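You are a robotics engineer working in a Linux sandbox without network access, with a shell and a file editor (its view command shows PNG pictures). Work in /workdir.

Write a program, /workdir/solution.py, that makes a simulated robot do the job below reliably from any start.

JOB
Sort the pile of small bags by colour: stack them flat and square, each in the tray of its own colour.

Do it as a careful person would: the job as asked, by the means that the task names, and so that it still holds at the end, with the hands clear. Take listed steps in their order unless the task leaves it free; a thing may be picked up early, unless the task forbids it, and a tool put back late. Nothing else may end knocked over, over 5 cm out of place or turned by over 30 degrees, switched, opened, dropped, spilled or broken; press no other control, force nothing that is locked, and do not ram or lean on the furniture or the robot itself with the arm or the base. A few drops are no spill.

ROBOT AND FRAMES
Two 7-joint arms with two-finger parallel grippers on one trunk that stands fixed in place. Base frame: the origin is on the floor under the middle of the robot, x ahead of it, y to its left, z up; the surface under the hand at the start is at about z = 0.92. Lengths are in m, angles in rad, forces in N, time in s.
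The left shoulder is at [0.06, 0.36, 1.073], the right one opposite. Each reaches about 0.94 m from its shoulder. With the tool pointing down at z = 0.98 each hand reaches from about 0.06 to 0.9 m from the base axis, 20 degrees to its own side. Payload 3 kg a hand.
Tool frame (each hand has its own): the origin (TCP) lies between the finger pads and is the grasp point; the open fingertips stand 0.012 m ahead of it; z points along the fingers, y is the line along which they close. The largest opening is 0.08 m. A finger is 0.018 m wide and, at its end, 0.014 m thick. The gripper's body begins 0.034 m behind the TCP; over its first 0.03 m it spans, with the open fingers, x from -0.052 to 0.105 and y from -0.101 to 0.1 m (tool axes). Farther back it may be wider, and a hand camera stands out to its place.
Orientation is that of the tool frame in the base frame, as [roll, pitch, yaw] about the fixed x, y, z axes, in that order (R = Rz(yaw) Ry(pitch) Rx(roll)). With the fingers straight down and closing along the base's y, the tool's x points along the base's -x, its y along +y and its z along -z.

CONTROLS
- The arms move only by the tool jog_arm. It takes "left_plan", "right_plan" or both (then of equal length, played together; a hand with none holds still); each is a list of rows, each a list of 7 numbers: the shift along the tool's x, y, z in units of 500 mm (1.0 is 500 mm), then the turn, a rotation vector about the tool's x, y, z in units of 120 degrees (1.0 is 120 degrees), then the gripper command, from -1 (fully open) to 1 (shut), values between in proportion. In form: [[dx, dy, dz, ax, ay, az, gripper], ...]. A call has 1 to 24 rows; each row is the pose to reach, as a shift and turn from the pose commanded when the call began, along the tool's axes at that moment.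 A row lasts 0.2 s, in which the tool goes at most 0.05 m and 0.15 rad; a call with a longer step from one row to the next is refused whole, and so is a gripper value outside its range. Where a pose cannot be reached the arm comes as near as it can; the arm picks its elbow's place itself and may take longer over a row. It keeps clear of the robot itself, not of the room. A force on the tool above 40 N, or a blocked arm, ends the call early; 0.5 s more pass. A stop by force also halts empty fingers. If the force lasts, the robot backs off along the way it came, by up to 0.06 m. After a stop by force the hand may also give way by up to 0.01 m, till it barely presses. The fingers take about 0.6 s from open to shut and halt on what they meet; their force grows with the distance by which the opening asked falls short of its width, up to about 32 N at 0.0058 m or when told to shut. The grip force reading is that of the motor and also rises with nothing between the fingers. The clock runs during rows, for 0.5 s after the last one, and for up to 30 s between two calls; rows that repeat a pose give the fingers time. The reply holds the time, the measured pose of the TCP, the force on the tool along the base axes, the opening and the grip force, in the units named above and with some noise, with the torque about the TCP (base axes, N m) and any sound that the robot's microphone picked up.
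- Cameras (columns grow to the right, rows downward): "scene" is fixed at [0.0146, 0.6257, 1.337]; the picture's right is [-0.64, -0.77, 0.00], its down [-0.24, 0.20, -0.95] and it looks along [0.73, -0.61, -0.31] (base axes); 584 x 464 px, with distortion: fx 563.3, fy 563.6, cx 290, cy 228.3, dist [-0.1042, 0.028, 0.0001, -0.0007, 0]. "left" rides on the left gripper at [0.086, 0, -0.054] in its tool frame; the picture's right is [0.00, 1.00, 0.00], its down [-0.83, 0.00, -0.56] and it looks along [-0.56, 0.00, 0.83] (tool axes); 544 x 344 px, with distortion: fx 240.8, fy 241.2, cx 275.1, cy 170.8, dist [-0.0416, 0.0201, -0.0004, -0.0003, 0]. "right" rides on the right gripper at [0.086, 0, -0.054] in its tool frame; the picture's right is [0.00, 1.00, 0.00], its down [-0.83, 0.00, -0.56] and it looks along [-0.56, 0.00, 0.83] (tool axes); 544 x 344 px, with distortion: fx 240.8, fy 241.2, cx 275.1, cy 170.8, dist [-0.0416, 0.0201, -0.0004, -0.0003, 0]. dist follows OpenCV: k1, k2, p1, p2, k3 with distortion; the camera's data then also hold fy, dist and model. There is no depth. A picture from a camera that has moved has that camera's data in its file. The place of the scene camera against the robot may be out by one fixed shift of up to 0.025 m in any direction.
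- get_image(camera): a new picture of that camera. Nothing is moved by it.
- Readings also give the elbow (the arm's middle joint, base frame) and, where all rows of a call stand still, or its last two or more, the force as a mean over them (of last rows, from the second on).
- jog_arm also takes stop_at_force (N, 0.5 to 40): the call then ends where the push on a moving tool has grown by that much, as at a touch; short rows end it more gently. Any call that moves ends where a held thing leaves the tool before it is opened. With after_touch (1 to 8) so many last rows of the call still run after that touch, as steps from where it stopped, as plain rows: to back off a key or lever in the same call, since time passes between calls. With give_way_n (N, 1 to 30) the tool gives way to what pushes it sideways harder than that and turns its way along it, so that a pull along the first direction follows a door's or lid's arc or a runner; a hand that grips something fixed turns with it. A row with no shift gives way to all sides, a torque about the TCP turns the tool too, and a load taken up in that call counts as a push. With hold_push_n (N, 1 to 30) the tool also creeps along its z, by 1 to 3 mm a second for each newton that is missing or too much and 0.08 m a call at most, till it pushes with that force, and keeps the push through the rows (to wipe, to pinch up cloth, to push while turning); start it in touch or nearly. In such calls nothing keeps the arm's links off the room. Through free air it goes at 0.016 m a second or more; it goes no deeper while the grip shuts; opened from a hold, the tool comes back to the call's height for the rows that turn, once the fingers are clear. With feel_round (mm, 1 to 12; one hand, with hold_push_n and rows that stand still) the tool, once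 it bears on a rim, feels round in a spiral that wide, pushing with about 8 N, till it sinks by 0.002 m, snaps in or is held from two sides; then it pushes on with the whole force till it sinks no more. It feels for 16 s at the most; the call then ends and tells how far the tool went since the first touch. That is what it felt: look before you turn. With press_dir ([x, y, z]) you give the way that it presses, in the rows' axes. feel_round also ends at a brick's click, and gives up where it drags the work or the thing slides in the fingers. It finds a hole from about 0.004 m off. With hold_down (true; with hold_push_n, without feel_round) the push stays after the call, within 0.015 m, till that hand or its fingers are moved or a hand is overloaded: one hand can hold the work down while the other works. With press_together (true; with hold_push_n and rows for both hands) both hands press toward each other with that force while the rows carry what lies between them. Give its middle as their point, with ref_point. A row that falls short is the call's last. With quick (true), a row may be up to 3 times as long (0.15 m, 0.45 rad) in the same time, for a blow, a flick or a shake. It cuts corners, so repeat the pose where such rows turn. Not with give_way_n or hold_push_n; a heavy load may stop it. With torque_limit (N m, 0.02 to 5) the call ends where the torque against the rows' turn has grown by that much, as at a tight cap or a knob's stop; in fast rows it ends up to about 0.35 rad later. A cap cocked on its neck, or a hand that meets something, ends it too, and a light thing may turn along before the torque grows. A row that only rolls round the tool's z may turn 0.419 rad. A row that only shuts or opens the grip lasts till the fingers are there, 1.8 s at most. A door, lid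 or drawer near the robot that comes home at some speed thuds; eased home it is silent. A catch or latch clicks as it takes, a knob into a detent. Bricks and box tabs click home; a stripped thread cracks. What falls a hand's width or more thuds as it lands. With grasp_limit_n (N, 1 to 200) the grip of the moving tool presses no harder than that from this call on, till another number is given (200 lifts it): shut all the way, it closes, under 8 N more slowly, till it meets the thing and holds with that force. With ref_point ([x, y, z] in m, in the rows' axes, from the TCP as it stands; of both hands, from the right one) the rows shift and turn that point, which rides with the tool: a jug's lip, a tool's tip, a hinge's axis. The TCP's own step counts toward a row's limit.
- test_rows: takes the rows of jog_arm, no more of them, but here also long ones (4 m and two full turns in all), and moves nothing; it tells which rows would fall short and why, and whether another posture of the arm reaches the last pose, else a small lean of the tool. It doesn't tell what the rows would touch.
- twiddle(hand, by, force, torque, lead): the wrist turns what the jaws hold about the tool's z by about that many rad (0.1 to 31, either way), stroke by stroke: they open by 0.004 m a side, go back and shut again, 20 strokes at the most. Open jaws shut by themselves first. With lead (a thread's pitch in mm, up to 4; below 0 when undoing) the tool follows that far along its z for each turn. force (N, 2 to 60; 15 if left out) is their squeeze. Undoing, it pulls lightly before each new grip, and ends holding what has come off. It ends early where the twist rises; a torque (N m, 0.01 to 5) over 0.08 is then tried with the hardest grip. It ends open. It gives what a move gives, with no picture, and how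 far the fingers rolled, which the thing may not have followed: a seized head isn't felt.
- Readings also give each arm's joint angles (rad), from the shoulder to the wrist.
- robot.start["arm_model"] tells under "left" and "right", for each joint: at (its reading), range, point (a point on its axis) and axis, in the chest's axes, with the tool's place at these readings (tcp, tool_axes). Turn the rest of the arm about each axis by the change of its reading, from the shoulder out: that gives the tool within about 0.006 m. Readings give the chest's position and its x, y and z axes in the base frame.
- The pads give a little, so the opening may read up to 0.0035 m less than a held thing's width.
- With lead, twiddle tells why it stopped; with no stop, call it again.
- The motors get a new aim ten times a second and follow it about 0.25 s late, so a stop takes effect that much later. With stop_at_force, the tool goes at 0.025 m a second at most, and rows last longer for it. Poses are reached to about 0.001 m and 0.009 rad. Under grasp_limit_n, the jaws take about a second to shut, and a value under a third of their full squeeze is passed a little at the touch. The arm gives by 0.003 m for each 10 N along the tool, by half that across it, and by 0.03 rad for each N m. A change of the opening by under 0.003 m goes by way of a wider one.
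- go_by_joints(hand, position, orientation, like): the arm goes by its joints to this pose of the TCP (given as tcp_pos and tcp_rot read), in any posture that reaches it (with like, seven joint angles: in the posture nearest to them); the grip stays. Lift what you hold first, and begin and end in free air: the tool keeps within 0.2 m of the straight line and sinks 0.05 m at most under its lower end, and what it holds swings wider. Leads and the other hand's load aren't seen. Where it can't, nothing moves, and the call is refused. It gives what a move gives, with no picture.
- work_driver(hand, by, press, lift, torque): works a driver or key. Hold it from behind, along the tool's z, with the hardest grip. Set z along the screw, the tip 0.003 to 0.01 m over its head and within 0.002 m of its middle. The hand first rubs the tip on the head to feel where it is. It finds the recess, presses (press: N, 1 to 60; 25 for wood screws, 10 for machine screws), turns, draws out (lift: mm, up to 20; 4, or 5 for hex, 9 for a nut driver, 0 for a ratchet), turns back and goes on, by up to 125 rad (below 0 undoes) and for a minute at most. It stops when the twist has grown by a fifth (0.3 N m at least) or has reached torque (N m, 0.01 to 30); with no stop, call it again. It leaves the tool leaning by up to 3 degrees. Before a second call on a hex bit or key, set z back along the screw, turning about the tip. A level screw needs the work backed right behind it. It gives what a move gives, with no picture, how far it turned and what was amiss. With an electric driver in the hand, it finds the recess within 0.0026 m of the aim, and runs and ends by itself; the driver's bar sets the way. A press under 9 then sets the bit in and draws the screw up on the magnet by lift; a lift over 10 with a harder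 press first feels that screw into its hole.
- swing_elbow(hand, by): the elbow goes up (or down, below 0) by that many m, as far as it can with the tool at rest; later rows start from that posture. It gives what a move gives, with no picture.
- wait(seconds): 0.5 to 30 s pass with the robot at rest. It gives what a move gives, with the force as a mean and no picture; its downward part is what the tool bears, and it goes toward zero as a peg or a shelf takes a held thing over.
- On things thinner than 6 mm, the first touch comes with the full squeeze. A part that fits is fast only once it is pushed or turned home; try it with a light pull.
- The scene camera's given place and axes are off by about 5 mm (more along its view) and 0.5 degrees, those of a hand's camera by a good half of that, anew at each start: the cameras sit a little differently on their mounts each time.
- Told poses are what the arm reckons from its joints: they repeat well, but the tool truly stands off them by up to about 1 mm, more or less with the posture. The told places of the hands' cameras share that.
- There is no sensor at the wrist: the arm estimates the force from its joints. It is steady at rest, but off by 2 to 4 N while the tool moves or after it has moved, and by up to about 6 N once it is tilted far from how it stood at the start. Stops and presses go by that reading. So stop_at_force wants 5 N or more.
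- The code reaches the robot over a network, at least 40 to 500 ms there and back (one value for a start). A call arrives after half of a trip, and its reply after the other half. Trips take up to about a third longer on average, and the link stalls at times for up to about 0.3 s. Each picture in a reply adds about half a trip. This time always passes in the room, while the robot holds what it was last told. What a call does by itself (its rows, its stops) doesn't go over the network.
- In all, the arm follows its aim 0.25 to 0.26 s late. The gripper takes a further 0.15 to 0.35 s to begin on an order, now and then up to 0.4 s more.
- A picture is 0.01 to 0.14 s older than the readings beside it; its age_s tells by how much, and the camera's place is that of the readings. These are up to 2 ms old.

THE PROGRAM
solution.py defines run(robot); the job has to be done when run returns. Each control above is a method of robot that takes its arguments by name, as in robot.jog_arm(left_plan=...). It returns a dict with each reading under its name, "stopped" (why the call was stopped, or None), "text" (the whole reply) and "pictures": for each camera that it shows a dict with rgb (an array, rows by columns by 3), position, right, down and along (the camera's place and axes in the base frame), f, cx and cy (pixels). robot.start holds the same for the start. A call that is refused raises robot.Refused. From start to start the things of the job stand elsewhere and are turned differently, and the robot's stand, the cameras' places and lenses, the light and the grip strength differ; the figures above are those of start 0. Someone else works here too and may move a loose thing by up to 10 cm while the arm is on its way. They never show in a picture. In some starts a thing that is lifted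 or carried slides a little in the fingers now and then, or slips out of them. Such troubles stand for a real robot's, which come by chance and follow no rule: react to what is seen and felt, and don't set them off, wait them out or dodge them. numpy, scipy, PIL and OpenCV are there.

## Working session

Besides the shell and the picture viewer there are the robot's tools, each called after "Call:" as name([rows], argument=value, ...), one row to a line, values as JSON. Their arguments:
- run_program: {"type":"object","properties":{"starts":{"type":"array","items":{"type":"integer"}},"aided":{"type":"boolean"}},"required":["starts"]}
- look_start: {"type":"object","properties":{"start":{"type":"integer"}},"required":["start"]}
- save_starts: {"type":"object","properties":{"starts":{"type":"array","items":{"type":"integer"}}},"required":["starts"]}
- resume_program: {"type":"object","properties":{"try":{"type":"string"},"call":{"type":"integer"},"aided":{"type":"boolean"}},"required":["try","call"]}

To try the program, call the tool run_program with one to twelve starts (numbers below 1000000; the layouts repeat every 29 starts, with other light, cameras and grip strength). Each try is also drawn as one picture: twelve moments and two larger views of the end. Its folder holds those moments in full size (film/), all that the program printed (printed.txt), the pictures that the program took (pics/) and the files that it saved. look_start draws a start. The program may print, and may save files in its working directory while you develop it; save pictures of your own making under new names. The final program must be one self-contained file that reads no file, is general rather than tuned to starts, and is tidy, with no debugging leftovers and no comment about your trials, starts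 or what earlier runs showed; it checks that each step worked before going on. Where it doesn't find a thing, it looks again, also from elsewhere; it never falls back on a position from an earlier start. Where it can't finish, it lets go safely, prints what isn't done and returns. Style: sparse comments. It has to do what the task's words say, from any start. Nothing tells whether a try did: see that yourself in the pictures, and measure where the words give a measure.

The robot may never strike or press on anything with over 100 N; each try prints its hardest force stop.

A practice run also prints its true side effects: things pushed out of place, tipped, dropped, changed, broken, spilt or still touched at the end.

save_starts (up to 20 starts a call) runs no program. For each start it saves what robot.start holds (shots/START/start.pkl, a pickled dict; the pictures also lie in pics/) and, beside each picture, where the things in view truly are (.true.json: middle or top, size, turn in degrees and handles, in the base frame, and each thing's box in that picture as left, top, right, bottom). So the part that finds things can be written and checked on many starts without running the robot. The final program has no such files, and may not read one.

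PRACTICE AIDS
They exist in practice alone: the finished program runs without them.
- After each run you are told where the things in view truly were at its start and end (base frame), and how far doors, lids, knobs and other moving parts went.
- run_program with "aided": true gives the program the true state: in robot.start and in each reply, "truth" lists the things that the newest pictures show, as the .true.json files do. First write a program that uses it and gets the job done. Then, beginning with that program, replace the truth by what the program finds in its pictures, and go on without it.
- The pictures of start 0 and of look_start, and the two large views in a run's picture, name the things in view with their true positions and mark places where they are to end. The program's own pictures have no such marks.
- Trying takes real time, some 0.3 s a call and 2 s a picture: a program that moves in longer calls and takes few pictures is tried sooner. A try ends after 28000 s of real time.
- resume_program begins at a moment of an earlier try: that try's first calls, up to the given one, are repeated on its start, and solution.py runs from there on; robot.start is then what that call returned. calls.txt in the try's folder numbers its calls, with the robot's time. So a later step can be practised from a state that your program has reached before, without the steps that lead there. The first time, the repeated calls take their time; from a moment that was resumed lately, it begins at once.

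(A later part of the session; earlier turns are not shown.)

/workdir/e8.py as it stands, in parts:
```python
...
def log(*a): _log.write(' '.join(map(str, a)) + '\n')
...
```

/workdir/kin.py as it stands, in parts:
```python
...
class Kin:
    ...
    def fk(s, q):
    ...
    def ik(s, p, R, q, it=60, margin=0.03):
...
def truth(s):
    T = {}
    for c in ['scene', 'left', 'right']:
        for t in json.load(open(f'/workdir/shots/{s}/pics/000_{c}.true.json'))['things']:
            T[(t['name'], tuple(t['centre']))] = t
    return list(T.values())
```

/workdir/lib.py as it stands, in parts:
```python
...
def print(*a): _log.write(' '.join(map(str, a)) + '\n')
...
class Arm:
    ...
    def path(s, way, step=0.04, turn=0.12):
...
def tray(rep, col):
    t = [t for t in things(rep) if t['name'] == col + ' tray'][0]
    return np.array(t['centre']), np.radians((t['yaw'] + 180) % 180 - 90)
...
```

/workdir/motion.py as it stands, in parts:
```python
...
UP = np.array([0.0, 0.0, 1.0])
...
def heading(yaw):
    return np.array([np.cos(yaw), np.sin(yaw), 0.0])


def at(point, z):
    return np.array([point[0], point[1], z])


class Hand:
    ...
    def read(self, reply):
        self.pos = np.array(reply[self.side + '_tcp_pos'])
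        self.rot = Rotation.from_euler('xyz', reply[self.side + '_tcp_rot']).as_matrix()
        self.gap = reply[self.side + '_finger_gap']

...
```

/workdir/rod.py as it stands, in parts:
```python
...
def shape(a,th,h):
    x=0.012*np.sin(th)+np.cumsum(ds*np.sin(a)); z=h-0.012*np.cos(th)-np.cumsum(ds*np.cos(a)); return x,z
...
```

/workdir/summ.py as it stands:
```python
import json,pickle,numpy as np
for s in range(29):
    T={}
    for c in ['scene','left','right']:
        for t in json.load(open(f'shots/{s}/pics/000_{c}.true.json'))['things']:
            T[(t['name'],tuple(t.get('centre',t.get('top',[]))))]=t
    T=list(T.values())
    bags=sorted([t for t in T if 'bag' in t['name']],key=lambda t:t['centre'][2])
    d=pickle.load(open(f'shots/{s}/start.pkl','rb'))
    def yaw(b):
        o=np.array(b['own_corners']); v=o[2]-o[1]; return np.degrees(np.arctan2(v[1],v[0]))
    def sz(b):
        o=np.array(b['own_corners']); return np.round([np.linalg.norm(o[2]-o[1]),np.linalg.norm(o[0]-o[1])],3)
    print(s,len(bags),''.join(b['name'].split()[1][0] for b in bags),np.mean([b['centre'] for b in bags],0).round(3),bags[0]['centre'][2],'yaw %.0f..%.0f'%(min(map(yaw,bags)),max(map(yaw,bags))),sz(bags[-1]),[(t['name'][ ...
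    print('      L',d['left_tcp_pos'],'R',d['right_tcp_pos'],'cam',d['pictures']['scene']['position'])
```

```bash
cd /workdir && python3 summ.py 2>/dev/null | cut -c1-260
```

```text
0 11 brgbbrgrbgr [0.585 0.226 0.961] 0.951 yaw 16..25 [0.201 0.151] [('b', [0.827, 0.076], -90.0), ('r', [0.827, -0.111], -90.0), ('g', [0.827, 0.263], -90.0)] {'flask cup', 'vacuum flask'}
      L [0.5113, 0.3687, 1.2593] R [0.6533, -0.1212, 1.1541] cam [0.0146 0.6257 1.337 ]
1 11 brgbbrgrbgr [ 0.588 -0.076  0.961] 0.951 yaw -19..-10 [0.2  0.15] [('b', [0.827, -0.074], -90.0), ('r', [0.822, -0.272], -89.0), ('g', [0.827, 0.113], -90.0)] {'flask cup', 'red memory card'}
      L [0.508, 0.183, 1.187] R [0.4755, -0.2824, 1.1577] cam [0.3907 1.0075 1.5752]
2 11 brgbbrgrbgr [0.566 0.124 0.961] 0.951 yaw -32..-23 [0.2  0.15] [('b', [0.827, -0.024], -90.0), ('r', [0.827, -0.211], -90.0), ('g', [0.827, 0.163], -90.0)] {'orange battery', 'flask cup'}
      L [0.6007, 0.2767, 1.2072] R [0.6073, -0.185, 1.1967] cam [0.4181 1.134  1.4519]
3 11 brgbbrgrbgr [0.508 0.109 0.961] 0.951 yaw -18..-9 [0.2   0.151] [('b', [0.777, 0.026], -90.0), ('r', [0.782, -0.173], -91.0), ('g', [0.777, 0.213], -90.0)] {'flask cup', 'vacuum flask'}
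      L [0.4567, 0.2997, 1.1935] R [0.6367, -0.2695, 1.2338] cam [0.1186 0.7054 1.316 ]
4 11 brgbbrgrbgr [0.548 0.036 0.961] 0.951 yaw 2..12 [0.2   0.149] [('b', [0.827, -0.074], -90.0), ('r', [0.827, -0.261], -90.0), ('g', [0.827, 0.113], -90.0)] {'flask cup', 'vacuum flask'}
      L [0.4864, 0.2016, 1.2588] R [0.5337, -0.2554, 1.1699] cam [-0.0193  0.9119  1.3447]
5 10 rgbbrgrbgr [0.559 0.006 0.962] 0.953 yaw 32..41 [0.199 0.15 ] [('b', [0.827, 0.026], -90.0), ('r', [0.827, -0.161], -90.0), ('g', [0.827, 0.213], -90.0)] {'flask cup', 'vacuum flask', 'red memory card'}
      L [0.4762, 0.2949, 1.2547] R [0.599, -0.2296, 1.234] cam [0.7353 0.235  1.9316]
6 11 brgbbrgrbgr [0.576 0.098 0.961] 0.951 yaw 31..40 [0.2  0.15] [('b', [0.827, -0.024], -90.0), ('r', [0.827, -0.211], -90.0), ('g', [0.827, 0.163], -90.0)] {'flask cup', 'vacuum flask'}
      L [0.47, 0.2632, 1.1775] R [0.6038, -0.2798, 1.2373] cam [ 0.1711 -0.6748  1.4106]
7 11 brgbbrgrbgr [0.558 0.249 0.961] 0.951 yaw -6..3 [0.2  0.15] [('b', [0.827, 0.126], -90.0), ('r', [0.841, -0.07], -88.0), ('g', [0.827, 0.313], -90.0)] {'flask cup', 'vacuum flask'}
      L [0.5104, 0.3864, 1.2277] R [0.5451, -0.0762, 1.1681] cam [-0.3338  0.7537  1.4175]
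8 11 brgbbrgrbgr [0.528 0.066 0.961] 0.951 yaw -14..-5 [0.201 0.15 ] [('b', [0.827, 0.026], -90.0), ('r', [0.827, -0.161], -90.0), ('g', [0.827, 0.213], -90.0)] {'orange battery', 'flask cup'}
      L [0.5692, 0.3223, 1.2164] R [0.501, -0.193, 1.1767] cam [0.1344 0.6783 1.3887]
9 11 brgbbrgrbgr [0.548 0.077 0.961] 0.951 yaw 15..24 [0.2   0.149] [('b', [0.827, 0.026], -90.0), ('r', [0.833, -0.169], -89.0), ('g', [0.827, 0.213], -90.0)] {'flask cup', 'vacuum flask'}
      L [0.5685, 0.2402, 1.2591] R [0.6363, -0.1907, 1.1662] cam [0.0932 0.6713 1.2534]
10 11 brgbbrgrbgr [ 0.561 -0.034  0.961] 0.951 yaw -20..-11 [0.2  0.15] [('b', [0.827, -0.074], -90.0), ('r', [0.827, -0.261], -90.0), ('g', [0.827, 0.113], -90.0)] {'flask cup', 'vacuum flask'}
      L [0.4691, 0.1235, 1.2537] R [0.4697, -0.2338, 1.2345] cam [0.2522 0.6774 1.2612]
11 11 brgbbrgrbgr [0.501 0.004 0.961] 0.951 yaw -24..-15 [0.2  0.15] [('b', [0.777, 0.026], -90.0), ('r', [0.788, -0.169], -92.0), ('g', [0.777, 0.213], -90.0)] {'flask cup', 'vacuum flask'}
      L [0.5113, 0.2582, 1.2316] R [0.6695, -0.1555, 1.1673] cam [0.1129 0.7102 1.3126]
12 11 brgbbrgrbgr [0.507 0.103 0.961] 0.951 yaw 9..18 [0.201 0.15 ] [('b', [0.777, 0.026], -90.0), ('r', [0.777, -0.161], -90.0), ('g', [0.777, 0.213], -90.0)] {'flask cup', 'vacuum flask'}
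      L [0.5693, 0.2929, 1.2522] R [0.5107, -0.1964, 1.1829] cam [ 0.1104 -0.6733  1.2423]
13 11 brgbbrgrbgr [0.553 0.154 0.961] 0.951 yaw -17..-8 [0.201 0.15 ] [('b', [0.827, 0.076], -90.0), ('r', [0.827, -0.111], -90.0), ('g', [0.827, 0.263], -90.0)] {'flask cup', 'vacuum flask'}
      L [0.5332, 0.3017, 1.1587] R [0.6447, -0.1222, 1.1594] cam [0.4964 0.9142 1.2241]
14 11 brgbbrgrbgr [0.579 0.28  0.961] 0.951 yaw -16..-6 [0.199 0.149] [('b', [0.827, 0.126], -90.0), ('r', [0.838, -0.068], -90.0), ('g', [0.827, 0.313], -90.0)] {'flask cup', 'vacuum flask'}
      L [0.5497, 0.3383, 1.2422] R [0.5868, -0.0842, 1.1876] cam [0.178  0.816  1.2941]
15 11 brgbbrgrbgr [0.506 0.076 0.961] 0.951 yaw 6..15 [0.2  0.15] [('b', [0.777, 0.026], -90.0), ('r', [0.77, -0.169], -90.0), ('g', [0.777, 0.213], -90.0)] {'orange battery', 'flask cup'}
      L [0.6047, 0.3283, 1.1768] R [0.4959, -0.1869, 1.2147] cam [-0.0801  1.0076  1.3934]
16 11 brgbbrgrbgr [0.528 0.136 0.961] 0.951 yaw -26..-17 [0.201 0.15 ] [('b', [0.827, 0.126], -90.0), ('r', [0.827, -0.061], -90.0), ('g', [0.827, 0.313], -90.0)] {'flask cup', 'red memory card'}
      L [0.5474, 0.3458, 1.1885] R [0.4816, -0.0614, 1.2058] cam [-0.0076  0.67    1.2322]
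17 10 brgbbgrbgr [0.564 0.027 0.961] 0.951 yaw -12..-3 [0.2   0.151] [('b', [0.827, -0.024], -90.0), ('r', [0.841, -0.219], -89.0), ('g', [0.827, 0.163], -90.0)] {'flask cup', 'vacuum flask', 'red memory card'}
      L [0.5363, 0.2303, 1.2028] R [0.6072, -0.2645, 1.1741] cam [-0.1361 -0.9199  1.3797]
18 11 brgbbrgrbgr [0.549 0.224 0.961] 0.951 yaw -23..-14 [0.2  0.15] [('b', [0.827, 0.126], -90.0), ('r', [0.828, -0.074], -91.0), ('g', [0.827, 0.313], -90.0)] {'orange battery', 'flask cup'}
      L [0.5442, 0.371, 1.2123] R [0.4825, -0.0507, 1.2231] cam [0.5181 0.9632 1.2264]
19 11 brgbbrgrbgr [0.549 0.082 0.961] 0.951 yaw -17..-7 [0.2  0.15] [('b', [0.827, 0.026], -90.0), ('r', [0.827, -0.161], -90.0), ('g', [0.827, 0.213], -90.0)] {'flask cup', 'vacuum flask'}
      L [0.4747, 0.2396, 1.2291] R [0.5434, -0.2204, 1.1579] cam [0.0938 0.6643 1.2833]
20 11 brgbbrgrbgr [0.533 0.062 0.961] 0.951 yaw -6..3 [0.2  0.15] [('b', [0.827, 0.026], -90.0), ('r', [0.827, -0.161], -90.0), ('g', [0.827, 0.213], -90.0)] {'flask cup', 'vacuum flask'}
      L [0.4995, 0.254, 1.1924] R [0.5828, -0.155, 1.1696] cam [0.2611 1.1148 1.4706]
21 11 brgbbrgrbgr [0.528 0.07  0.961] 0.951 yaw 3..12 [0.2  0.15] [('b', [0.777, 0.026], -90.0), ('r', [0.782, -0.169], -90.0), ('g', [0.777, 0.213], -90.0)] {'orange battery', 'red memory card'}
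      L [0.5349, 0.2996, 1.1594] R [0.5443, -0.1276, 1.2394] cam [0.8265 1.1499 1.4911]
22 10 rgbbrgrbgr [0.486 0.037 0.962] 0.953 yaw 2..11 [0.2  0.15] [('b', [0.777, 0.026], -90.0), ('r', [0.777, -0.161], -90.0), ('g', [0.777, 0.213], -90.0)] {'orange battery', 'flask cup', 'vacuum flask'}
      L [0.6403, 0.2682, 1.2218] R [0.5809, -0.1778, 1.2572] cam [-0.0298  1.0309  1.3674]
23 11 brgbbrgrbgr [0.555 0.173 0.961] 0.951 yaw 31..40 [0.2   0.149] [('b', [0.827, 0.126], -90.0), ('r', [0.827, -0.061], -90.0), ('g', [0.827, 0.313], -90.0)] {'flask cup', 'vacuum flask'}
      L [0.4477, 0.2684, 1.1819] R [0.567, -0.1316, 1.2355] cam [0.4644 0.9487 1.2694]
24 11 brgbbrgrbgr [0.491 0.115 0.961] 0.951 yaw -15..-6 [0.2  0.15] [('b', [0.777, 0.026], -90.0), ('r', [0.777, -0.161], -90.0), ('g', [0.777, 0.213], -90.0)] {'flask cup', 'vacuum flask'}
      L [0.5787, 0.3695, 1.2449] R [0.5011, -0.1784, 1.2213] cam [0.0224 1.1271 1.3355]
25 11 brgbbrgrbgr [0.544 0.02  0.961] 0.951 yaw 31..40 [0.2   0.149] [('b', [0.827, 0.026], -90.0), ('r', [0.826, -0.171], -91.0), ('g', [0.827, 0.213], -90.0)] {'flask cup', 'vacuum flask'}
      L [0.6063, 0.3014, 1.2529] R [0.5994, -0.2466, 1.1607] cam [0.5615 0.0188 1.9625]
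26 11 brgbbrgrbgr [0.497 0.008 0.961] 0.951 yaw 31..40 [0.2  0.15] [('b', [0.777, 0.026], -90.0), ('r', [0.777, -0.161], -90.0), ('g', [0.777, 0.213], -90.0)] {'orange battery', 'flask cup'}
      L [0.6009, 0.3022, 1.1827] R [0.6142, -0.1714, 1.236] cam [0.1809 1.0604 1.5805]
27 11 brgbbrgrbgr [0.521 0.121 0.961] 0.951 yaw -36..-27 [0.2  0.15] [('b', [0.777, 0.026], -90.0), ('r', [0.777, -0.161], -90.0), ('g', [0.777, 0.213], -90.0)] {'orange battery', 'flask cup'}
      L [0.6013, 0.348, 1.1629] R [0.5947, -0.2043, 1.2108] cam [0.3109 0.8314 1.3755]
28 10 rgbbrgrbgr [0.506 0.049 0.962] 0.953 yaw -5..4 [0.2  0.15] [('b', [0.777, 0.026], -90.0), ('r', [0.777, -0.161], -90.0), ('g', [0.777, 0.213], -90.0)] {'flask cup', 'vacuum flask', 'red memory card'}
      L [0.4608, 0.2797, 1.2042] R [0.6147, -0.193, 1.2463] cam [0.2617 1.1531 1.3976]
```

```bash
cd /workdir && cat > reach3.py <<'E'
from kin import *
from motion import *
def bagpose(b):
    o = np.array(b['own_corners']); v = o[2] - o[1] + o[3] - o[0]
    return o.mean(0), np.arctan2(v[1], v[0])
def frame(sgn,yaw,tilt):
    z = heading(yaw) * np.sin(np.radians(tilt)) - UP * np.cos(np.radians(tilt))
    x = sgn*heading(yaw+np.pi/2)
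    return np.c_[x, np.cross(z, x), z]
def follow(K, q, poses):
    worst = 0; qs = []
    for p, R in poses:
        p0, R0 = K.fk(q)[:2]; rv = Rot.from_matrix(R0.T @ R).as_rotvec()
        for t in np.linspace(0.15, 1, 7):
            q, e = K.ik(p0 + t * (p - p0), R0 @ Rot.from_rotvec(t * rv).as_matrix(), q)
        worst = max(worst, e); qs.append(q)
    return worst, qs
for s in (0,1,2,5,6,7,14,18,23,26,27):
    st = pickle.load(open(f'shots/{s}/start.pkl', 'rb')); T=truth(s)
    b=max([t for t in T if 'bag' in t['name']],key=lambda t:t['centre'][2])
    c,yaw=bagpose(b);u=heading(yaw)
    out=f'{s:2d} ({c[0]:.2f},{c[1]:5.2f}) {np.degrees(yaw):4.0f}'
    for side,col in (('left','green'),('right','red')):
        tc=np.array([t for t in T if t['name']==col+' tray'][0]['centre'])
        for sg in (1,-1):
            K=Kin(st,side)
            w,qs=follow(K,K.q0,[(at(c,0.98),frame(sg,yaw,0)),(at(c-0.13*u,0.96),frame(sg,yaw,30)),(at(c,1.17),frame(sg,yaw,50)),(at(tc+0.05*heading(0),1.13),frame(sg,0,52)),(at(tc-0.067*heading(0),0.995),frame(sg,0,30))])
            out+=f' |{side[0]}{sg:2d} e{w*1e3:3.0f} q7 '+' '.join(f'{q[6]:4.1f}' for q in qs)
    print(out)
E
python3 reach3.py
```

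```text
 0 (0.58, 0.22)   16 |l 1 e  0 q7 -1.0 -0.1 -0.3 -0.9 -1.0 |l-1 e  0 q7  2.0  2.0  1.9  1.5  1.5 |r 1 e  0 q7  2.0  2.0  2.0  1.7  1.6 |r-1 e  0 q7 -0.9 -0.2 -0.4 -0.7 -0.8
 1 (0.58,-0.08)  -19 |l 1 e  0 q7 -1.1 -0.3 -0.5 -0.8 -0.8 |l-1 e  0 q7  2.0  2.0  2.0  1.8  1.8 |r 1 e  0 q7  2.0  2.0  1.9  1.1  1.1 |r-1 e  0 q7 -0.7  0.2 -0.0 -1.0 -1.1
 2 (0.55, 0.12)  -32 |l 1 e  0 q7 -1.7 -2.2 -2.1 -0.9 -0.9 |l-1 e  0 q7  1.5  0.9  1.0  2.0  2.0 |r 1 e175 q7  2.0  2.0  2.0  1.1  1.1 |r-1 e  0 q7 -0.1  0.4  0.2 -0.9 -1.0
 5 (0.55,-0.01)   32 |l 1 e  0 q7 -0.3  0.5  0.2 -0.9 -1.0 |l-1 e 72 q7  2.0  2.0  2.0  1.1  1.1 |r 1 e  0 q7  1.7  1.8  1.8  2.0  2.0 |r-1 e  0 q7 -1.4 -1.4 -1.4 -0.7 -0.8
 6 (0.57, 0.09)   31 |l 1 e  0 q7 -0.5  0.4  0.1 -0.7 -0.8 |l-1 e 26 q7  2.0  2.0  2.0  1.2  1.2 |r 1 e  0 q7  1.8  2.0  1.9  1.5  1.6 |r-1 e  0 q7 -1.3 -0.7 -0.9 -0.9 -1.0
 7 (0.55, 0.24)   -6 |l 1 e  0 q7 -1.4 -0.6 -0.8 -1.6 -1.6 |l-1 e  0 q7  1.7  1.1  1.1  1.3  1.3 |r 1 e 98 q7  2.0  2.0  2.0  1.5  1.4 |r-1 e  0 q7 -0.5  0.1 -0.1 -0.8 -0.8
14 (0.57, 0.28)  -16 |l 1 e  0 q7 -1.7 -2.3 -2.2 -1.3 -1.4 |l-1 e  0 q7  1.5  0.9  1.0  1.8  1.8 |r 1 e129 q7  2.0  2.0  2.0  1.5  1.4 |r-1 e 13 q7 -0.4  0.0 -0.2 -0.9 -0.9
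18 (0.54, 0.22)  -23 |l 1 e  0 q7 -1.7 -2.6 -2.4 -1.3 -1.3 |l-1 e  0 q7  1.4  0.6  0.7  1.8  1.8 |r 1 e157 q7  2.0  2.0  2.0  1.5  1.4 |r-1 e  0 q7 -0.2  0.3  0.1 -0.7 -0.8
23 (0.55, 0.16)   31 |l 1 e  0 q7 -0.6  0.3  0.0 -1.1 -1.2 |l-1 e  0 q7  2.0  2.0  1.8  0.9  0.9 |r 1 e  0 q7  1.9  2.0  2.0  1.9  1.9 |r-1 e  0 q7 -1.2 -0.5 -0.7 -0.7 -0.8
26 (0.49,-0.00)   31 |l 1 e  0 q7 -0.3  0.5  0.2 -0.7 -0.9 |l-1 e 79 q7  2.0  2.0  2.0  1.0  1.0 |r 1 e  0 q7  1.8  2.0  2.0  1.8  1.8 |r-1 e  0 q7 -1.4 -1.2 -1.2 -0.5 -0.6
27 (0.51, 0.12)  -36 |l 1 e  0 q7 -1.7 -2.4 -2.3 -0.8 -0.9 |l-1 e  0 q7  1.4  0.7  0.8  2.0  2.0 |r 1 e173 q7  2.0  2.0  2.0  1.2  1.1 |r-1 e  0 q7 -0.0  0.6  0.3 -0.7 -0.8
```

```bash
cd /workdir && cat > camside.py <<'E'
import pickle,numpy as np,cv2,sys
from scipy.spatial.transform import Rotation
def proj(pic,P):
    R=np.array([pic['right'],pic['down'],pic['along']]); q=(np.atleast_2d(P)-pic['position'])@R.T
    x=q[:,:2]/q[:,2:]; k1,k2,p1,p2,k3=pic['dist']; r2=(x**2).sum(1,keepdims=True)
    x=x*(1+k1*r2+k2*r2**2)
    return x*[pic['f'],pic['fy']]+[pic['cx'],pic['cy']]
ims=[]
for s in (1,2,13,23,20,28):
    d=pickle.load(open(f'shots/{s}/start.pkl','rb')); pic=d['pictures']['scene']
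    p=np.array(d['left_tcp_pos']); R=Rotation.from_euler('xyz',d['left_tcp_rot']).as_matrix()
    im=cv2.resize(pic['rgb'],None,fx=3,fy=3,interpolation=cv2.INTER_CUBIC)
    for x in (0,0.05,0.1,0.12,0.14):
        for z in (0,-0.05,-0.1,-0.15):
            u=proj(pic,p+R@[x,0,z])[0]*3+1
            cv2.circle(im,tuple(np.int32(u)),3,(255,0,0),-1)
    c=np.int32(proj(pic,p+R@[0.05,0,-0.07])[0]*3)
    im=np.pad(im,((300,300),(300,300),(0,0)))
    ims.append(im[max(c[1]+100,0):max(c[1]+100,0)+400,c[0]+80:c[0]+520])
cv2.imwrite('v/m.png',np.vstack([np.hstack(ims[:3]),np.hstack(ims[3:])])[...,::-1])
E
python3 camside.py
```

```text
(no output)
```

View /workdir/v/m.png

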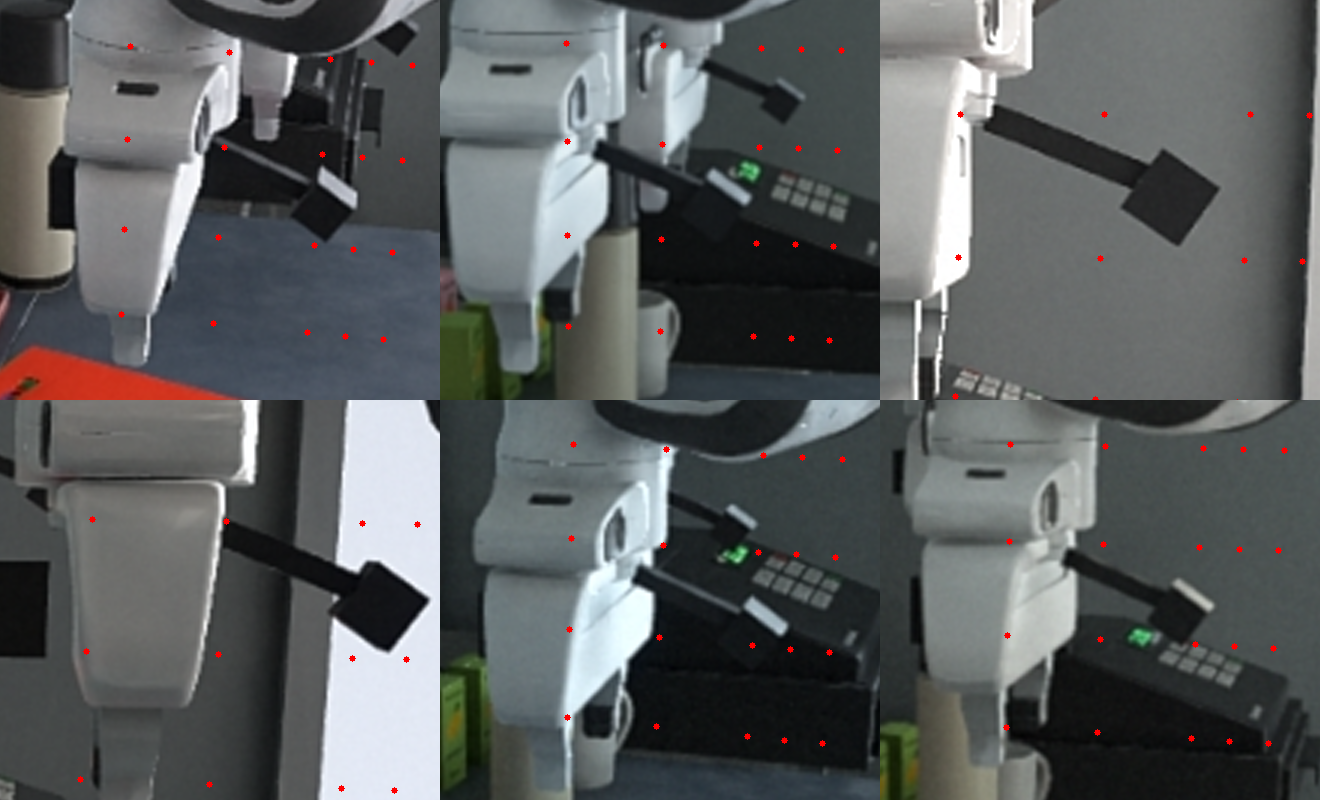

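```bash
cd /workdir && cat > shots.py <<'E'
import pickle,glob,numpy as np,cv2,sys
def load(pat,tags=None):
    out=[]
    for f in sorted(glob.glob(pat)):
        d=pickle.load(open(f,'rb')); d['file']=f
        if tags is None or d['tag'] in tags: out.append(d)
    return out
def sheet(ims,cols,labels=None,sc=1,name='v/m.png'):
    ims=[cv2.resize(np.ascontiguousarray(i),None,fx=sc,fy=sc,interpolation=cv2.INTER_AREA if sc<1 else cv2.INTER_CUBIC) for i in ims]
    h=max(i.shape[0] for i in ims);w=max(i.shape[1] for i in ims)
    W=np.zeros((h*((len(ims)+cols-1)//cols),w*cols,3),np.uint8)
    for k,i in enumerate(ims):
        if labels: cv2.putText(i,labels[k],(3,12),0,0.4,(255,255,0),1)
        W[h*(k//cols):h*(k//cols)+i.shape[0],w*(k%cols):w*(k%cols)+i.shape[1]]=i
    cv2.imwrite(name,W[...,::-1])
E
python3 - <<'E'
from shots import *
S=load('runs/012_start1/shot*.pkl')[:12]
sheet([s['pic']['rgb'] for s in S],3,[s['tag']+' '+s['side'] for s in S],0.85)
E
```

```text
(no output)
```

View /workdir/v/m.png

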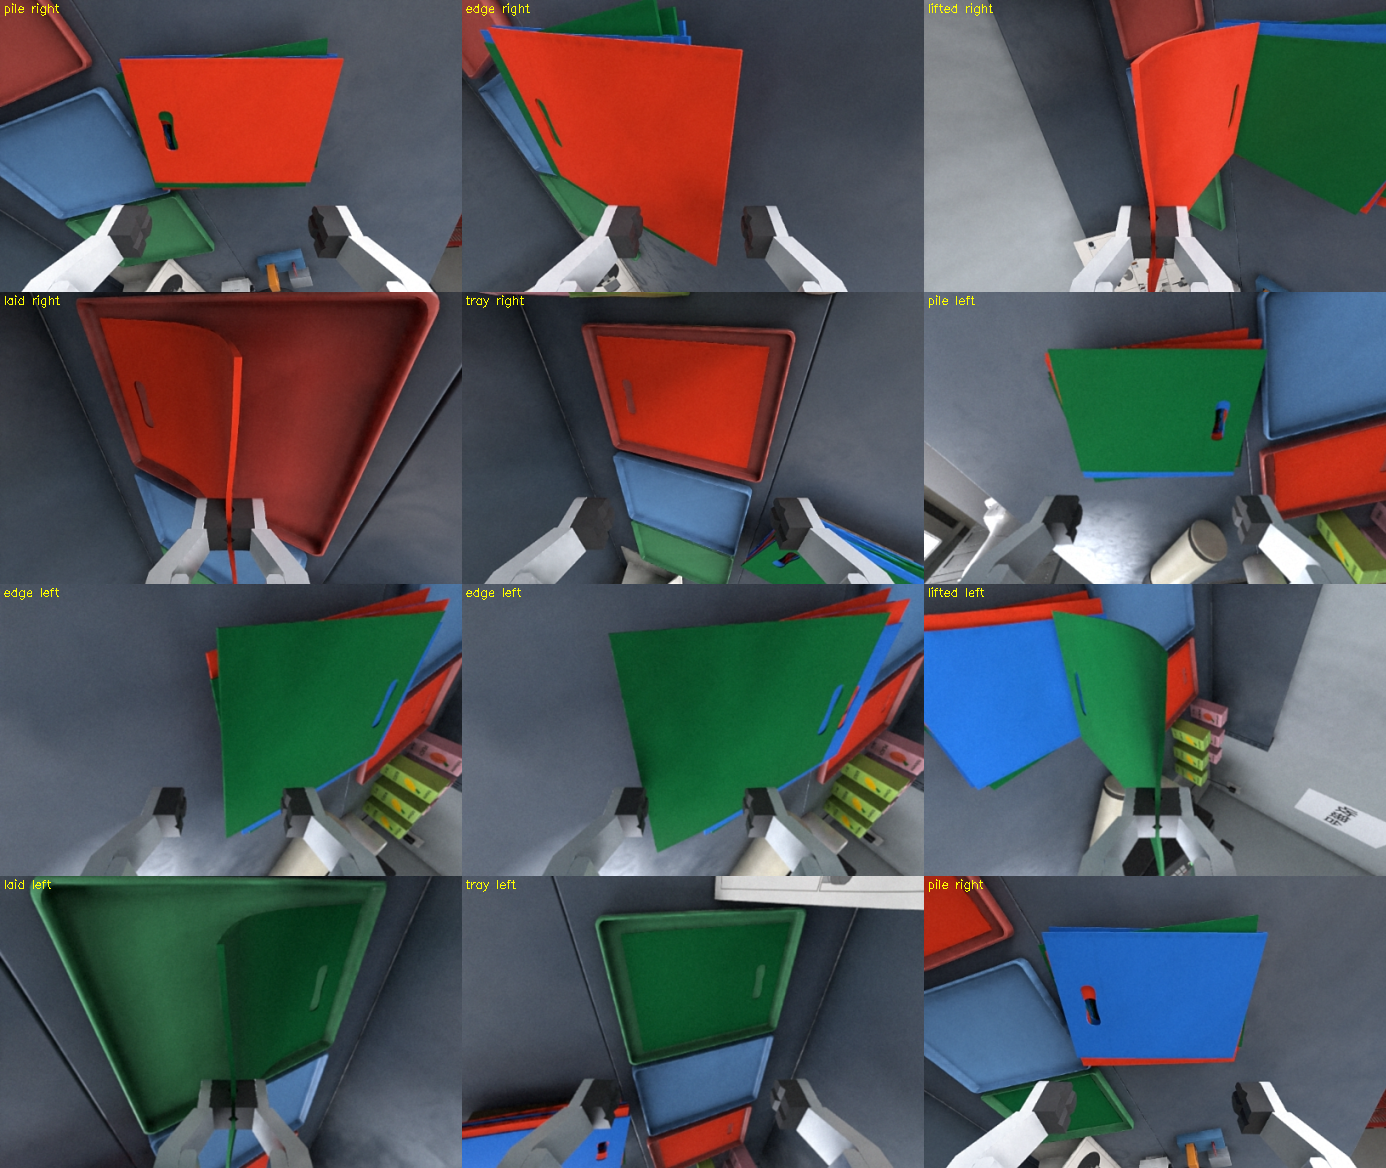

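```bash
cd /workdir && cat > colstat.py <<'E'
from shots import *
from kin import truth
def proj(pic,P):
    R=np.array([pic['right'],pic['down'],pic['along']]); q=(np.atleast_2d(P)-pic['position'])@R.T
    x=q[:,:2]/q[:,2:]; k1,k2,p1,p2,k3=pic['dist']; r2=(x**2).sum(1,keepdims=True)
    x=x*(1+k1*r2+k2*r2**2)
    return x*[pic['f'],pic['fy']]+[pic['cx'],pic['cy']]
def col(pic,P):
    u=np.round(proj(pic,P)).astype(int); h,w=pic['rgb'].shape[:2]
    ok=(u[:,0]>=0)&(u[:,0]<w)&(u[:,1]>=0)&(u[:,1]<h)
    if ok.sum()<len(P)*0.6: return None
    return np.median(pic['rgb'][u[ok,1],u[ok,0]],0)
g=np.array([[a,b,0] for a in np.linspace(-.05,.05,9) for b in np.linspace(-.05,.05,9)])
def fmt(c):
    if c is None: return ' '*17
    return '%3d %3d %3d s%.2f'%(*c,1-c.min()/c.max())
for s in range(29):
    d=pickle.load(open(f'shots/{s}/start.pkl','rb')); T=truth(s)
    b=max([t for t in T if 'bag' in t['name']],key=lambda t:t['centre'][2])
    for cam in ('scene',):
        pic=d['pictures'][cam]
        print('%2d'%s,cam[0],'|',fmt(col(pic,g+b['centre'])),'|',' | '.join(fmt(col(pic,g+[t for t in T if t['name']==c+' tray'][0]['centre'])) for c in ('red','green','blue')),'|',fmt(col(pic,g*0.5+[0.45,b['centre'][1]+0.22,0.92])))
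E
python3 colstat.py
python3 - <<'E'
import sys; sys.path.insert(0,'/workdir')
from shots import *
ims=[];lab=[]
for s in range(29):
    d=pickle.load(open(f'/workdir/shots/{s}/start.pkl','rb'))
    ims.append(d['pictures']['right' if s%2 else 'left']['rgb']);lab.append(str(s))
sheet(ims,5,lab,0.5,'/workdir/v/m.png')
E
```

```text
 0 s | 214  51  27 s0.87 | 112  50  46 s0.59 |  51 105  71 s0.51 |  69 101 139 s0.50 |                  
 1 s | 202  49  27 s0.87 | 122  53  48 s0.61 |  51 104  71 s0.51 |  69 105 144 s0.52 |  66  75  89 s0.26
 2 s | 181  46  25 s0.86 |  92  42  37 s0.60 |  39  88  58 s0.56 |  49  80 109 s0.55 |  60  72  83 s0.28
 3 s | 178  42  20 s0.89 | 107  48  41 s0.62 |  44  92  58 s0.52 |  62  94 123 s0.50 |  63  72  79 s0.20
 4 s | 219  58  29 s0.87 | 106  48  36 s0.66 |  49 102  58 s0.52 |  65  99 116 s0.44 |  76  85  84 s0.11
 5 s | 193  47  24 s0.88 | 115  51  46 s0.60 |  55 104  71 s0.47 |  68 101 135 s0.50 |  90  98 107 s0.16
 6 s | 184  45  24 s0.87 | 111  48  44 s0.60 |  47  95  64 s0.51 |  63  95 131 s0.52 |  68  79  91 s0.25
 7 s | 180  41  22 s0.88 | 102  41  37 s0.64 |  42  88  58 s0.52 |  60  90 125 s0.52 |  63  71  83 s0.24
 8 s | 241  61  32 s0.87 | 119  54  48 s0.60 |  61 127  83 s0.52 |  70 106 143 s0.51 |  88 102 115 s0.23
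 9 s | 230  61  36 s0.84 | 124  58  54 s0.56 |  60 130  89 s0.54 |  78 123 172 s0.55 |  82  98 117 s0.30
10 s | 166  44  27 s0.84 | 103  48  42 s0.59 |  40  90  59 s0.56 |  55  90 123 s0.55 |  59  72  84 s0.30
11 s | 221  55  32 s0.86 | 115  49  44 s0.62 |  54 111  74 s0.51 |  69 104 144 s0.52 |  76  84  98 s0.22
12 s | 186  46  27 s0.85 |  98  45  41 s0.58 |  51  96  65 s0.47 |  59  89 118 s0.50 |  82  69  69 s0.16
13 s | 220  60  39 s0.82 | 132  62  54 s0.59 |  58 111  74 s0.48 |  80 114 150 s0.47 |  89  95 103 s0.14
14 s | 199  49  27 s0.86 | 110  49  45 s0.59 |  45  94  63 s0.52 |  69 105 143 s0.52 |                  
15 s | 214  51  26 s0.88 | 113  49  42 s0.63 |  51 103  65 s0.50 |  65  96 126 s0.48 |  75  82  90 s0.17
16 s | 255  92  52 s0.80 | 191  89  77 s0.60 |  83 161 104 s0.48 | 110 159 206 s0.47 | 126 138 148 s0.15
17 s | 159  35  17 s0.89 | 106 101  89 s0.16 |  45  82  53 s0.45 |  54  77  99 s0.45 |  65  69  74 s0.12
18 s | 137  33  20 s0.85 |  77  34  29 s0.62 |  31  66  43 s0.53 |  43  66  90 s0.52 |  48  53  61 s0.21
19 s | 220  54  30 s0.86 | 124  59  54 s0.56 |  51 105  69 s0.51 |  75 111 150 s0.50 |  76  87  99 s0.23
20 s | 170  48  30 s0.82 |  80  36  33 s0.59 |  39  90  61 s0.57 |  51  85 119 s0.57 |  58  72  86 s0.33
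21 s | 190  56  40 s0.79 | 107  52  46 s0.57 |  55 103  70 s0.47 |  71 104 137 s0.48 | 124 133 138 s0.10
22 s | 194  46  24 s0.88 | 126  56  49 s0.61 |  50  97  63 s0.48 |  69 101 132 s0.48 |  68  74  81 s0.16
23 s | 200  51  30 s0.85 | 123  52  45 s0.63 |  49 100  64 s0.51 |  70 104 137 s0.49 |  75  83  91 s0.18
24 s | 193  47  28 s0.85 |  99  41  37 s0.63 |  44  88  58 s0.50 |  56  83 113 s0.50 |  69  73  84 s0.18
25 s | 196  47  25 s0.87 | 112  51  45 s0.60 |  55 104  71 s0.47 |  64  95 128 s0.50 |  82  91 101 s0.19
26 s | 189  46  27 s0.86 | 107  48  45 s0.58 |  47 102  71 s0.54 |  55  86 126 s0.56 |  68  80  97 s0.30
27 s | 190  45  24 s0.87 | 110  49  43 s0.61 |  42  86  55 s0.51 |  61  91 120 s0.49 |  69  75  84 s0.18
28 s | 163  43  25 s0.85 |  96  43  38 s0.60 |  39  84  54 s0.54 |  53  84 112 s0.53 |  59  67  74 s0.20
```

View /workdir/v/m.png

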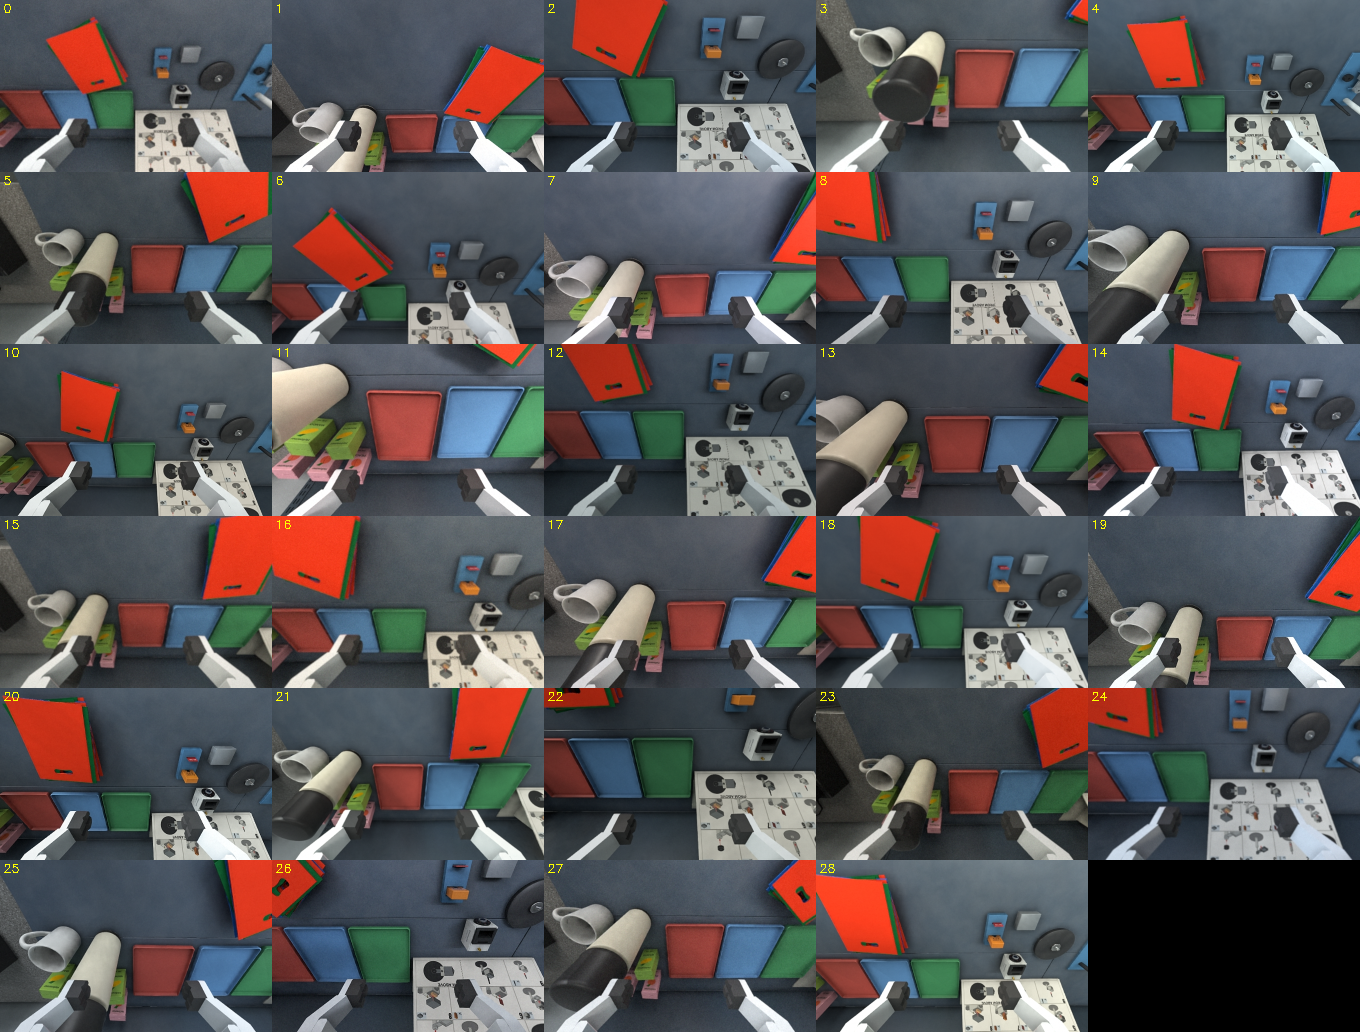

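```bash
cd /workdir && cat > colstat2.py <<'E'
exec(open('colstat.py').read().split('for s in range')[0])
np.set_printoptions(precision=2,suppress=True,linewidth=200)
def lc(c): c=np.log(c+8); return np.array([c[0]-c[1],c[2]-c[1]])
import collections
A=collections.defaultdict(list)
for run in (1,14,25,27):
  for side in ('left','right'):
    out=collections.defaultdict(list)
    for d in load(f'runs/012_start{run}/shot*.pkl',('pile','tray')):
        if d['side']!=side: continue
        B=[t for t in d['truth'] if 'bag' in t['name']]
        if d['tag']=='pile':
            b=max(B,key=lambda t:t['centre'][2]); c=col(d['pic'],g*0.8+b['centre'])
            if c is not None: out[b['name'].split()[1]].append(c)
            o=np.array(b['own_corners']); p=o[:2].mean(0)+(o[1]-o[2])*0.35; p[2]=0.92
            c=col(d['pic'],g*0.4+p)
            if c is not None: out['table'].append(c)
        else:
            B=[b for b in B if b['centre'][0]>0.72 and abs(b['centre'][1]-d['pos'][1])<0.06]
            if B:
                c=col(d['pic'],g*0.8+B[0]['centre'])
                if c is not None: out[B[0]['name'].split()[1]+'T'].append(c)
    print(run,side,{k:[tuple(map(int,x)) for x in v[:3]] for k,v in out.items()})
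for s in range(29):
    d=pickle.load(open(f'shots/{s}/start.pkl','rb')); T=truth(s)
    for cam in ('left','right'):
        pic=d['pictures'][cam]; im=pic['rgb'].reshape(-1,3).astype(float)
        p=np.array(d[cam+'_tcp_pos']); 
        tab=col(pic,g*[0.6,4,0]+[0.64,p[1],0.92])
        sat=1-im.min(1)/np.maximum(im.max(1),1)
        A['greyall'].append(lc(np.median(im[sat<0.4],0)))
        w=A['greyall'][-1]
        for c in ('red','green','blue'):
            x=col(pic,g*0.7+[t for t in T if t['name']==c+' tray'][0]['centre'])
            if x is not None and 1-x.min()/x.max()>0.35 and 1-x.min()/x.max()<0.78: A[c].append(lc(x)); A[c+'_n'].append(lc(x)-w)
        b=max([t for t in T if 'bag' in t['name']],key=lambda t:t['centre'][2]); x=col(pic,g*0.7+b['centre'])
        if x is not None: A['bag'].append(lc(x)); A['bag_n'].append(lc(x)-w)
for k,v in A.items(): v=np.array(v); print(k,len(v),np.median(v,0),v.std(0),v.min(0),v.max(0))
E
python3 colstat2.py
```

```text
1 left {'green': [(18, 107, 56)], 'table': [(103, 112, 126)], 'greenT': [(10, 76, 38)]}
1 right {'red': [(217, 51, 26), (218, 51, 27)], 'table': [(82, 88, 99), (82, 89, 100), (75, 81, 92)], 'redT': [(183, 41, 20)], 'blue': [(34, 101, 192)], 'blueT': [(24, 76, 149)], 'green': [(12, 85, 41)], 'greenT': [(11, 73, 36)]}
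14 left {'red': [(191, 47, 27), (202, 49, 28)], 'table': [(85, 93, 107), (92, 101, 116), (92, 100, 114)], 'green': [(19, 90, 48), (16, 84, 44)], 'blueT': [(8, 68, 34)], 'redT': [(153, 34, 17)]}
14 right {'redT': [(142, 30, 14)]}
25 left {'blue': [(24, 76, 149)], 'table': [(63, 70, 81), (49, 56, 63)], 'blueT': [(19, 66, 130)], 'red': [(156, 37, 20)]}
25 right {'red': [(201, 51, 29)], 'table': [(90, 101, 116)], 'blueT': [(171, 41, 22)]}
27 left {'green': [(21, 95, 47), (24, 103, 52)], 'table': [(104, 110, 117), (110, 116, 125), (114, 120, 129)], 'greenT': [(15, 85, 41), (11, 73, 34)], 'blue': [(40, 106, 193)], 'blueT': [(27, 82, 155)]}
27 right {'red': [(199, 47, 23), (171, 39, 19), (184, 43, 21)], 'table': [(109, 117, 127), (94, 102, 109), (98, 107, 115)], 'redT': [(139, 30, 14), (134, 28, 12), (154, 34, 17)], 'blue': [(26, 82, 158)], 'blueT': [(23, 75, 146)]}
greyall 58 [-0.11  0.1 ] [0.03 0.04] [-0.19  0.02] [-0.04  0.16]
red 56 [ 0.76 -0.1 ] [0.03 0.03] [ 0.66 -0.16] [ 0.82 -0.04]
red_n 56 [ 0.86 -0.2 ] [0.02 0.02] [ 0.81 -0.25] [ 0.9  -0.17]
green 57 [-0.64 -0.38] [0.04 0.03] [-0.7  -0.46] [-0.55 -0.32]
green_n 57 [-0.53 -0.48] [0.02 0.02] [-0.57 -0.52] [-0.48 -0.44]
blue 52 [-0.38  0.27] [0.03 0.03] [-0.44  0.2 ] [-0.25  0.33]
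blue_n 52 [-0.27  0.18] [0.02 0.01] [-0.3   0.15] [-0.16  0.2 ]
bag 37 [ 1.31 -0.56] [0.04 0.06] [ 1.2  -0.69] [ 1.38 -0.43]
bag_n 37 [ 1.42 -0.65] [0.03 0.04] [ 1.28 -0.74] [ 1.45 -0.52]
```

```bash
cd /workdir && cat > vision.py <<'E'
import cv2
import numpy as np
from scipy.spatial.transform import Rotation
from motion import UP, heading, at

COLOURS = ('red', 'green', 'blue')
# Hue in degrees, then the chroma above which it is a tray, and a bag; in opponent axes of log colour.
PAINT = {'red': (44, 0.45, 1.13), 'green': (168, 0.22, 0.74), 'blue': (233, 0.18, 0.63)}


class View:
    """A picture with its camera, and where it shows bags and trays of each colour."""

    def __init__(self, picture, mount=np.zeros(6)):
        self.picture = picture
        self.rgb = picture['rgb'].astype(np.float32)
        self.adjust(mount)
        logs = np.log(cv2.GaussianBlur(self.rgb, (0, 0), 0.7) + 8)
        opponent = logs @ np.array([[0.707, 0.408], [-0.707, 0.408], [0, -0.816]], np.float32)
        grey = np.linalg.norm(opponent, axis=2) < 0.25
        opponent -= np.median(opponent[grey], axis=0)
        chroma = np.linalg.norm(opponent, axis=2)
        hue = np.degrees(np.arctan2(opponent[..., 1], opponent[..., 0]))
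        self.bag, self.tray = {}, {}
        for colour, (middle, low, high) in PAINT.items():
            match = np.abs((hue - middle + 180) % 360 - 180) < (16 if colour == 'red' else 30)
            self.bag[colour] = (match & (chroma > high)).astype(np.float32)
            self.tray[colour] = (match & (chroma > low)).astype(np.float32)
        self.any_bag = sum(self.bag.values())

    def adjust(self, mount):
        axes = np.array([self.picture[name] for name in ('right', 'down', 'along')])
        self.origin = self.picture['position'] + mount[:3] @ axes
        self.axes = Rotation.from_rotvec(mount[3:]).as_matrix() @ axes

    def pixels(self, points):
        local = (points - self.origin) @ self.axes.T
        flat = local[..., :2] / np.maximum(local[..., 2:], 1e-3)
        radius = np.minimum((flat ** 2).sum(-1, keepdims=True), 4)
        k1, k2 = self.picture['dist'][:2]
        focal = self.picture['f'], self.picture['fy']
        return flat * (1 + k1 * radius + k2 * radius ** 2) * focal + (self.picture['cx'], self.picture['cy'])
E
python3 - <<'E'
from shots import *
from vision import *
def vis(pic):
    v=View(pic); o=np.zeros_like(pic['rgb'])
    for k,c in enumerate(COLOURS):
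        o[...,k]+=(v.tray[c]*110+v.bag[c]*145).astype(np.uint8)
    return o
S=load('runs/012_start*/shot*.pkl',('tray','laid'))
S=S[:3]+S[4:8:2]+S[14:30:3]
ims=[]
for s in S[:10]: ims+=[s['pic']['rgb'],vis(s['pic'])]
sheet(ims,4,None,0.62)
E
```

```text
(no output)
```

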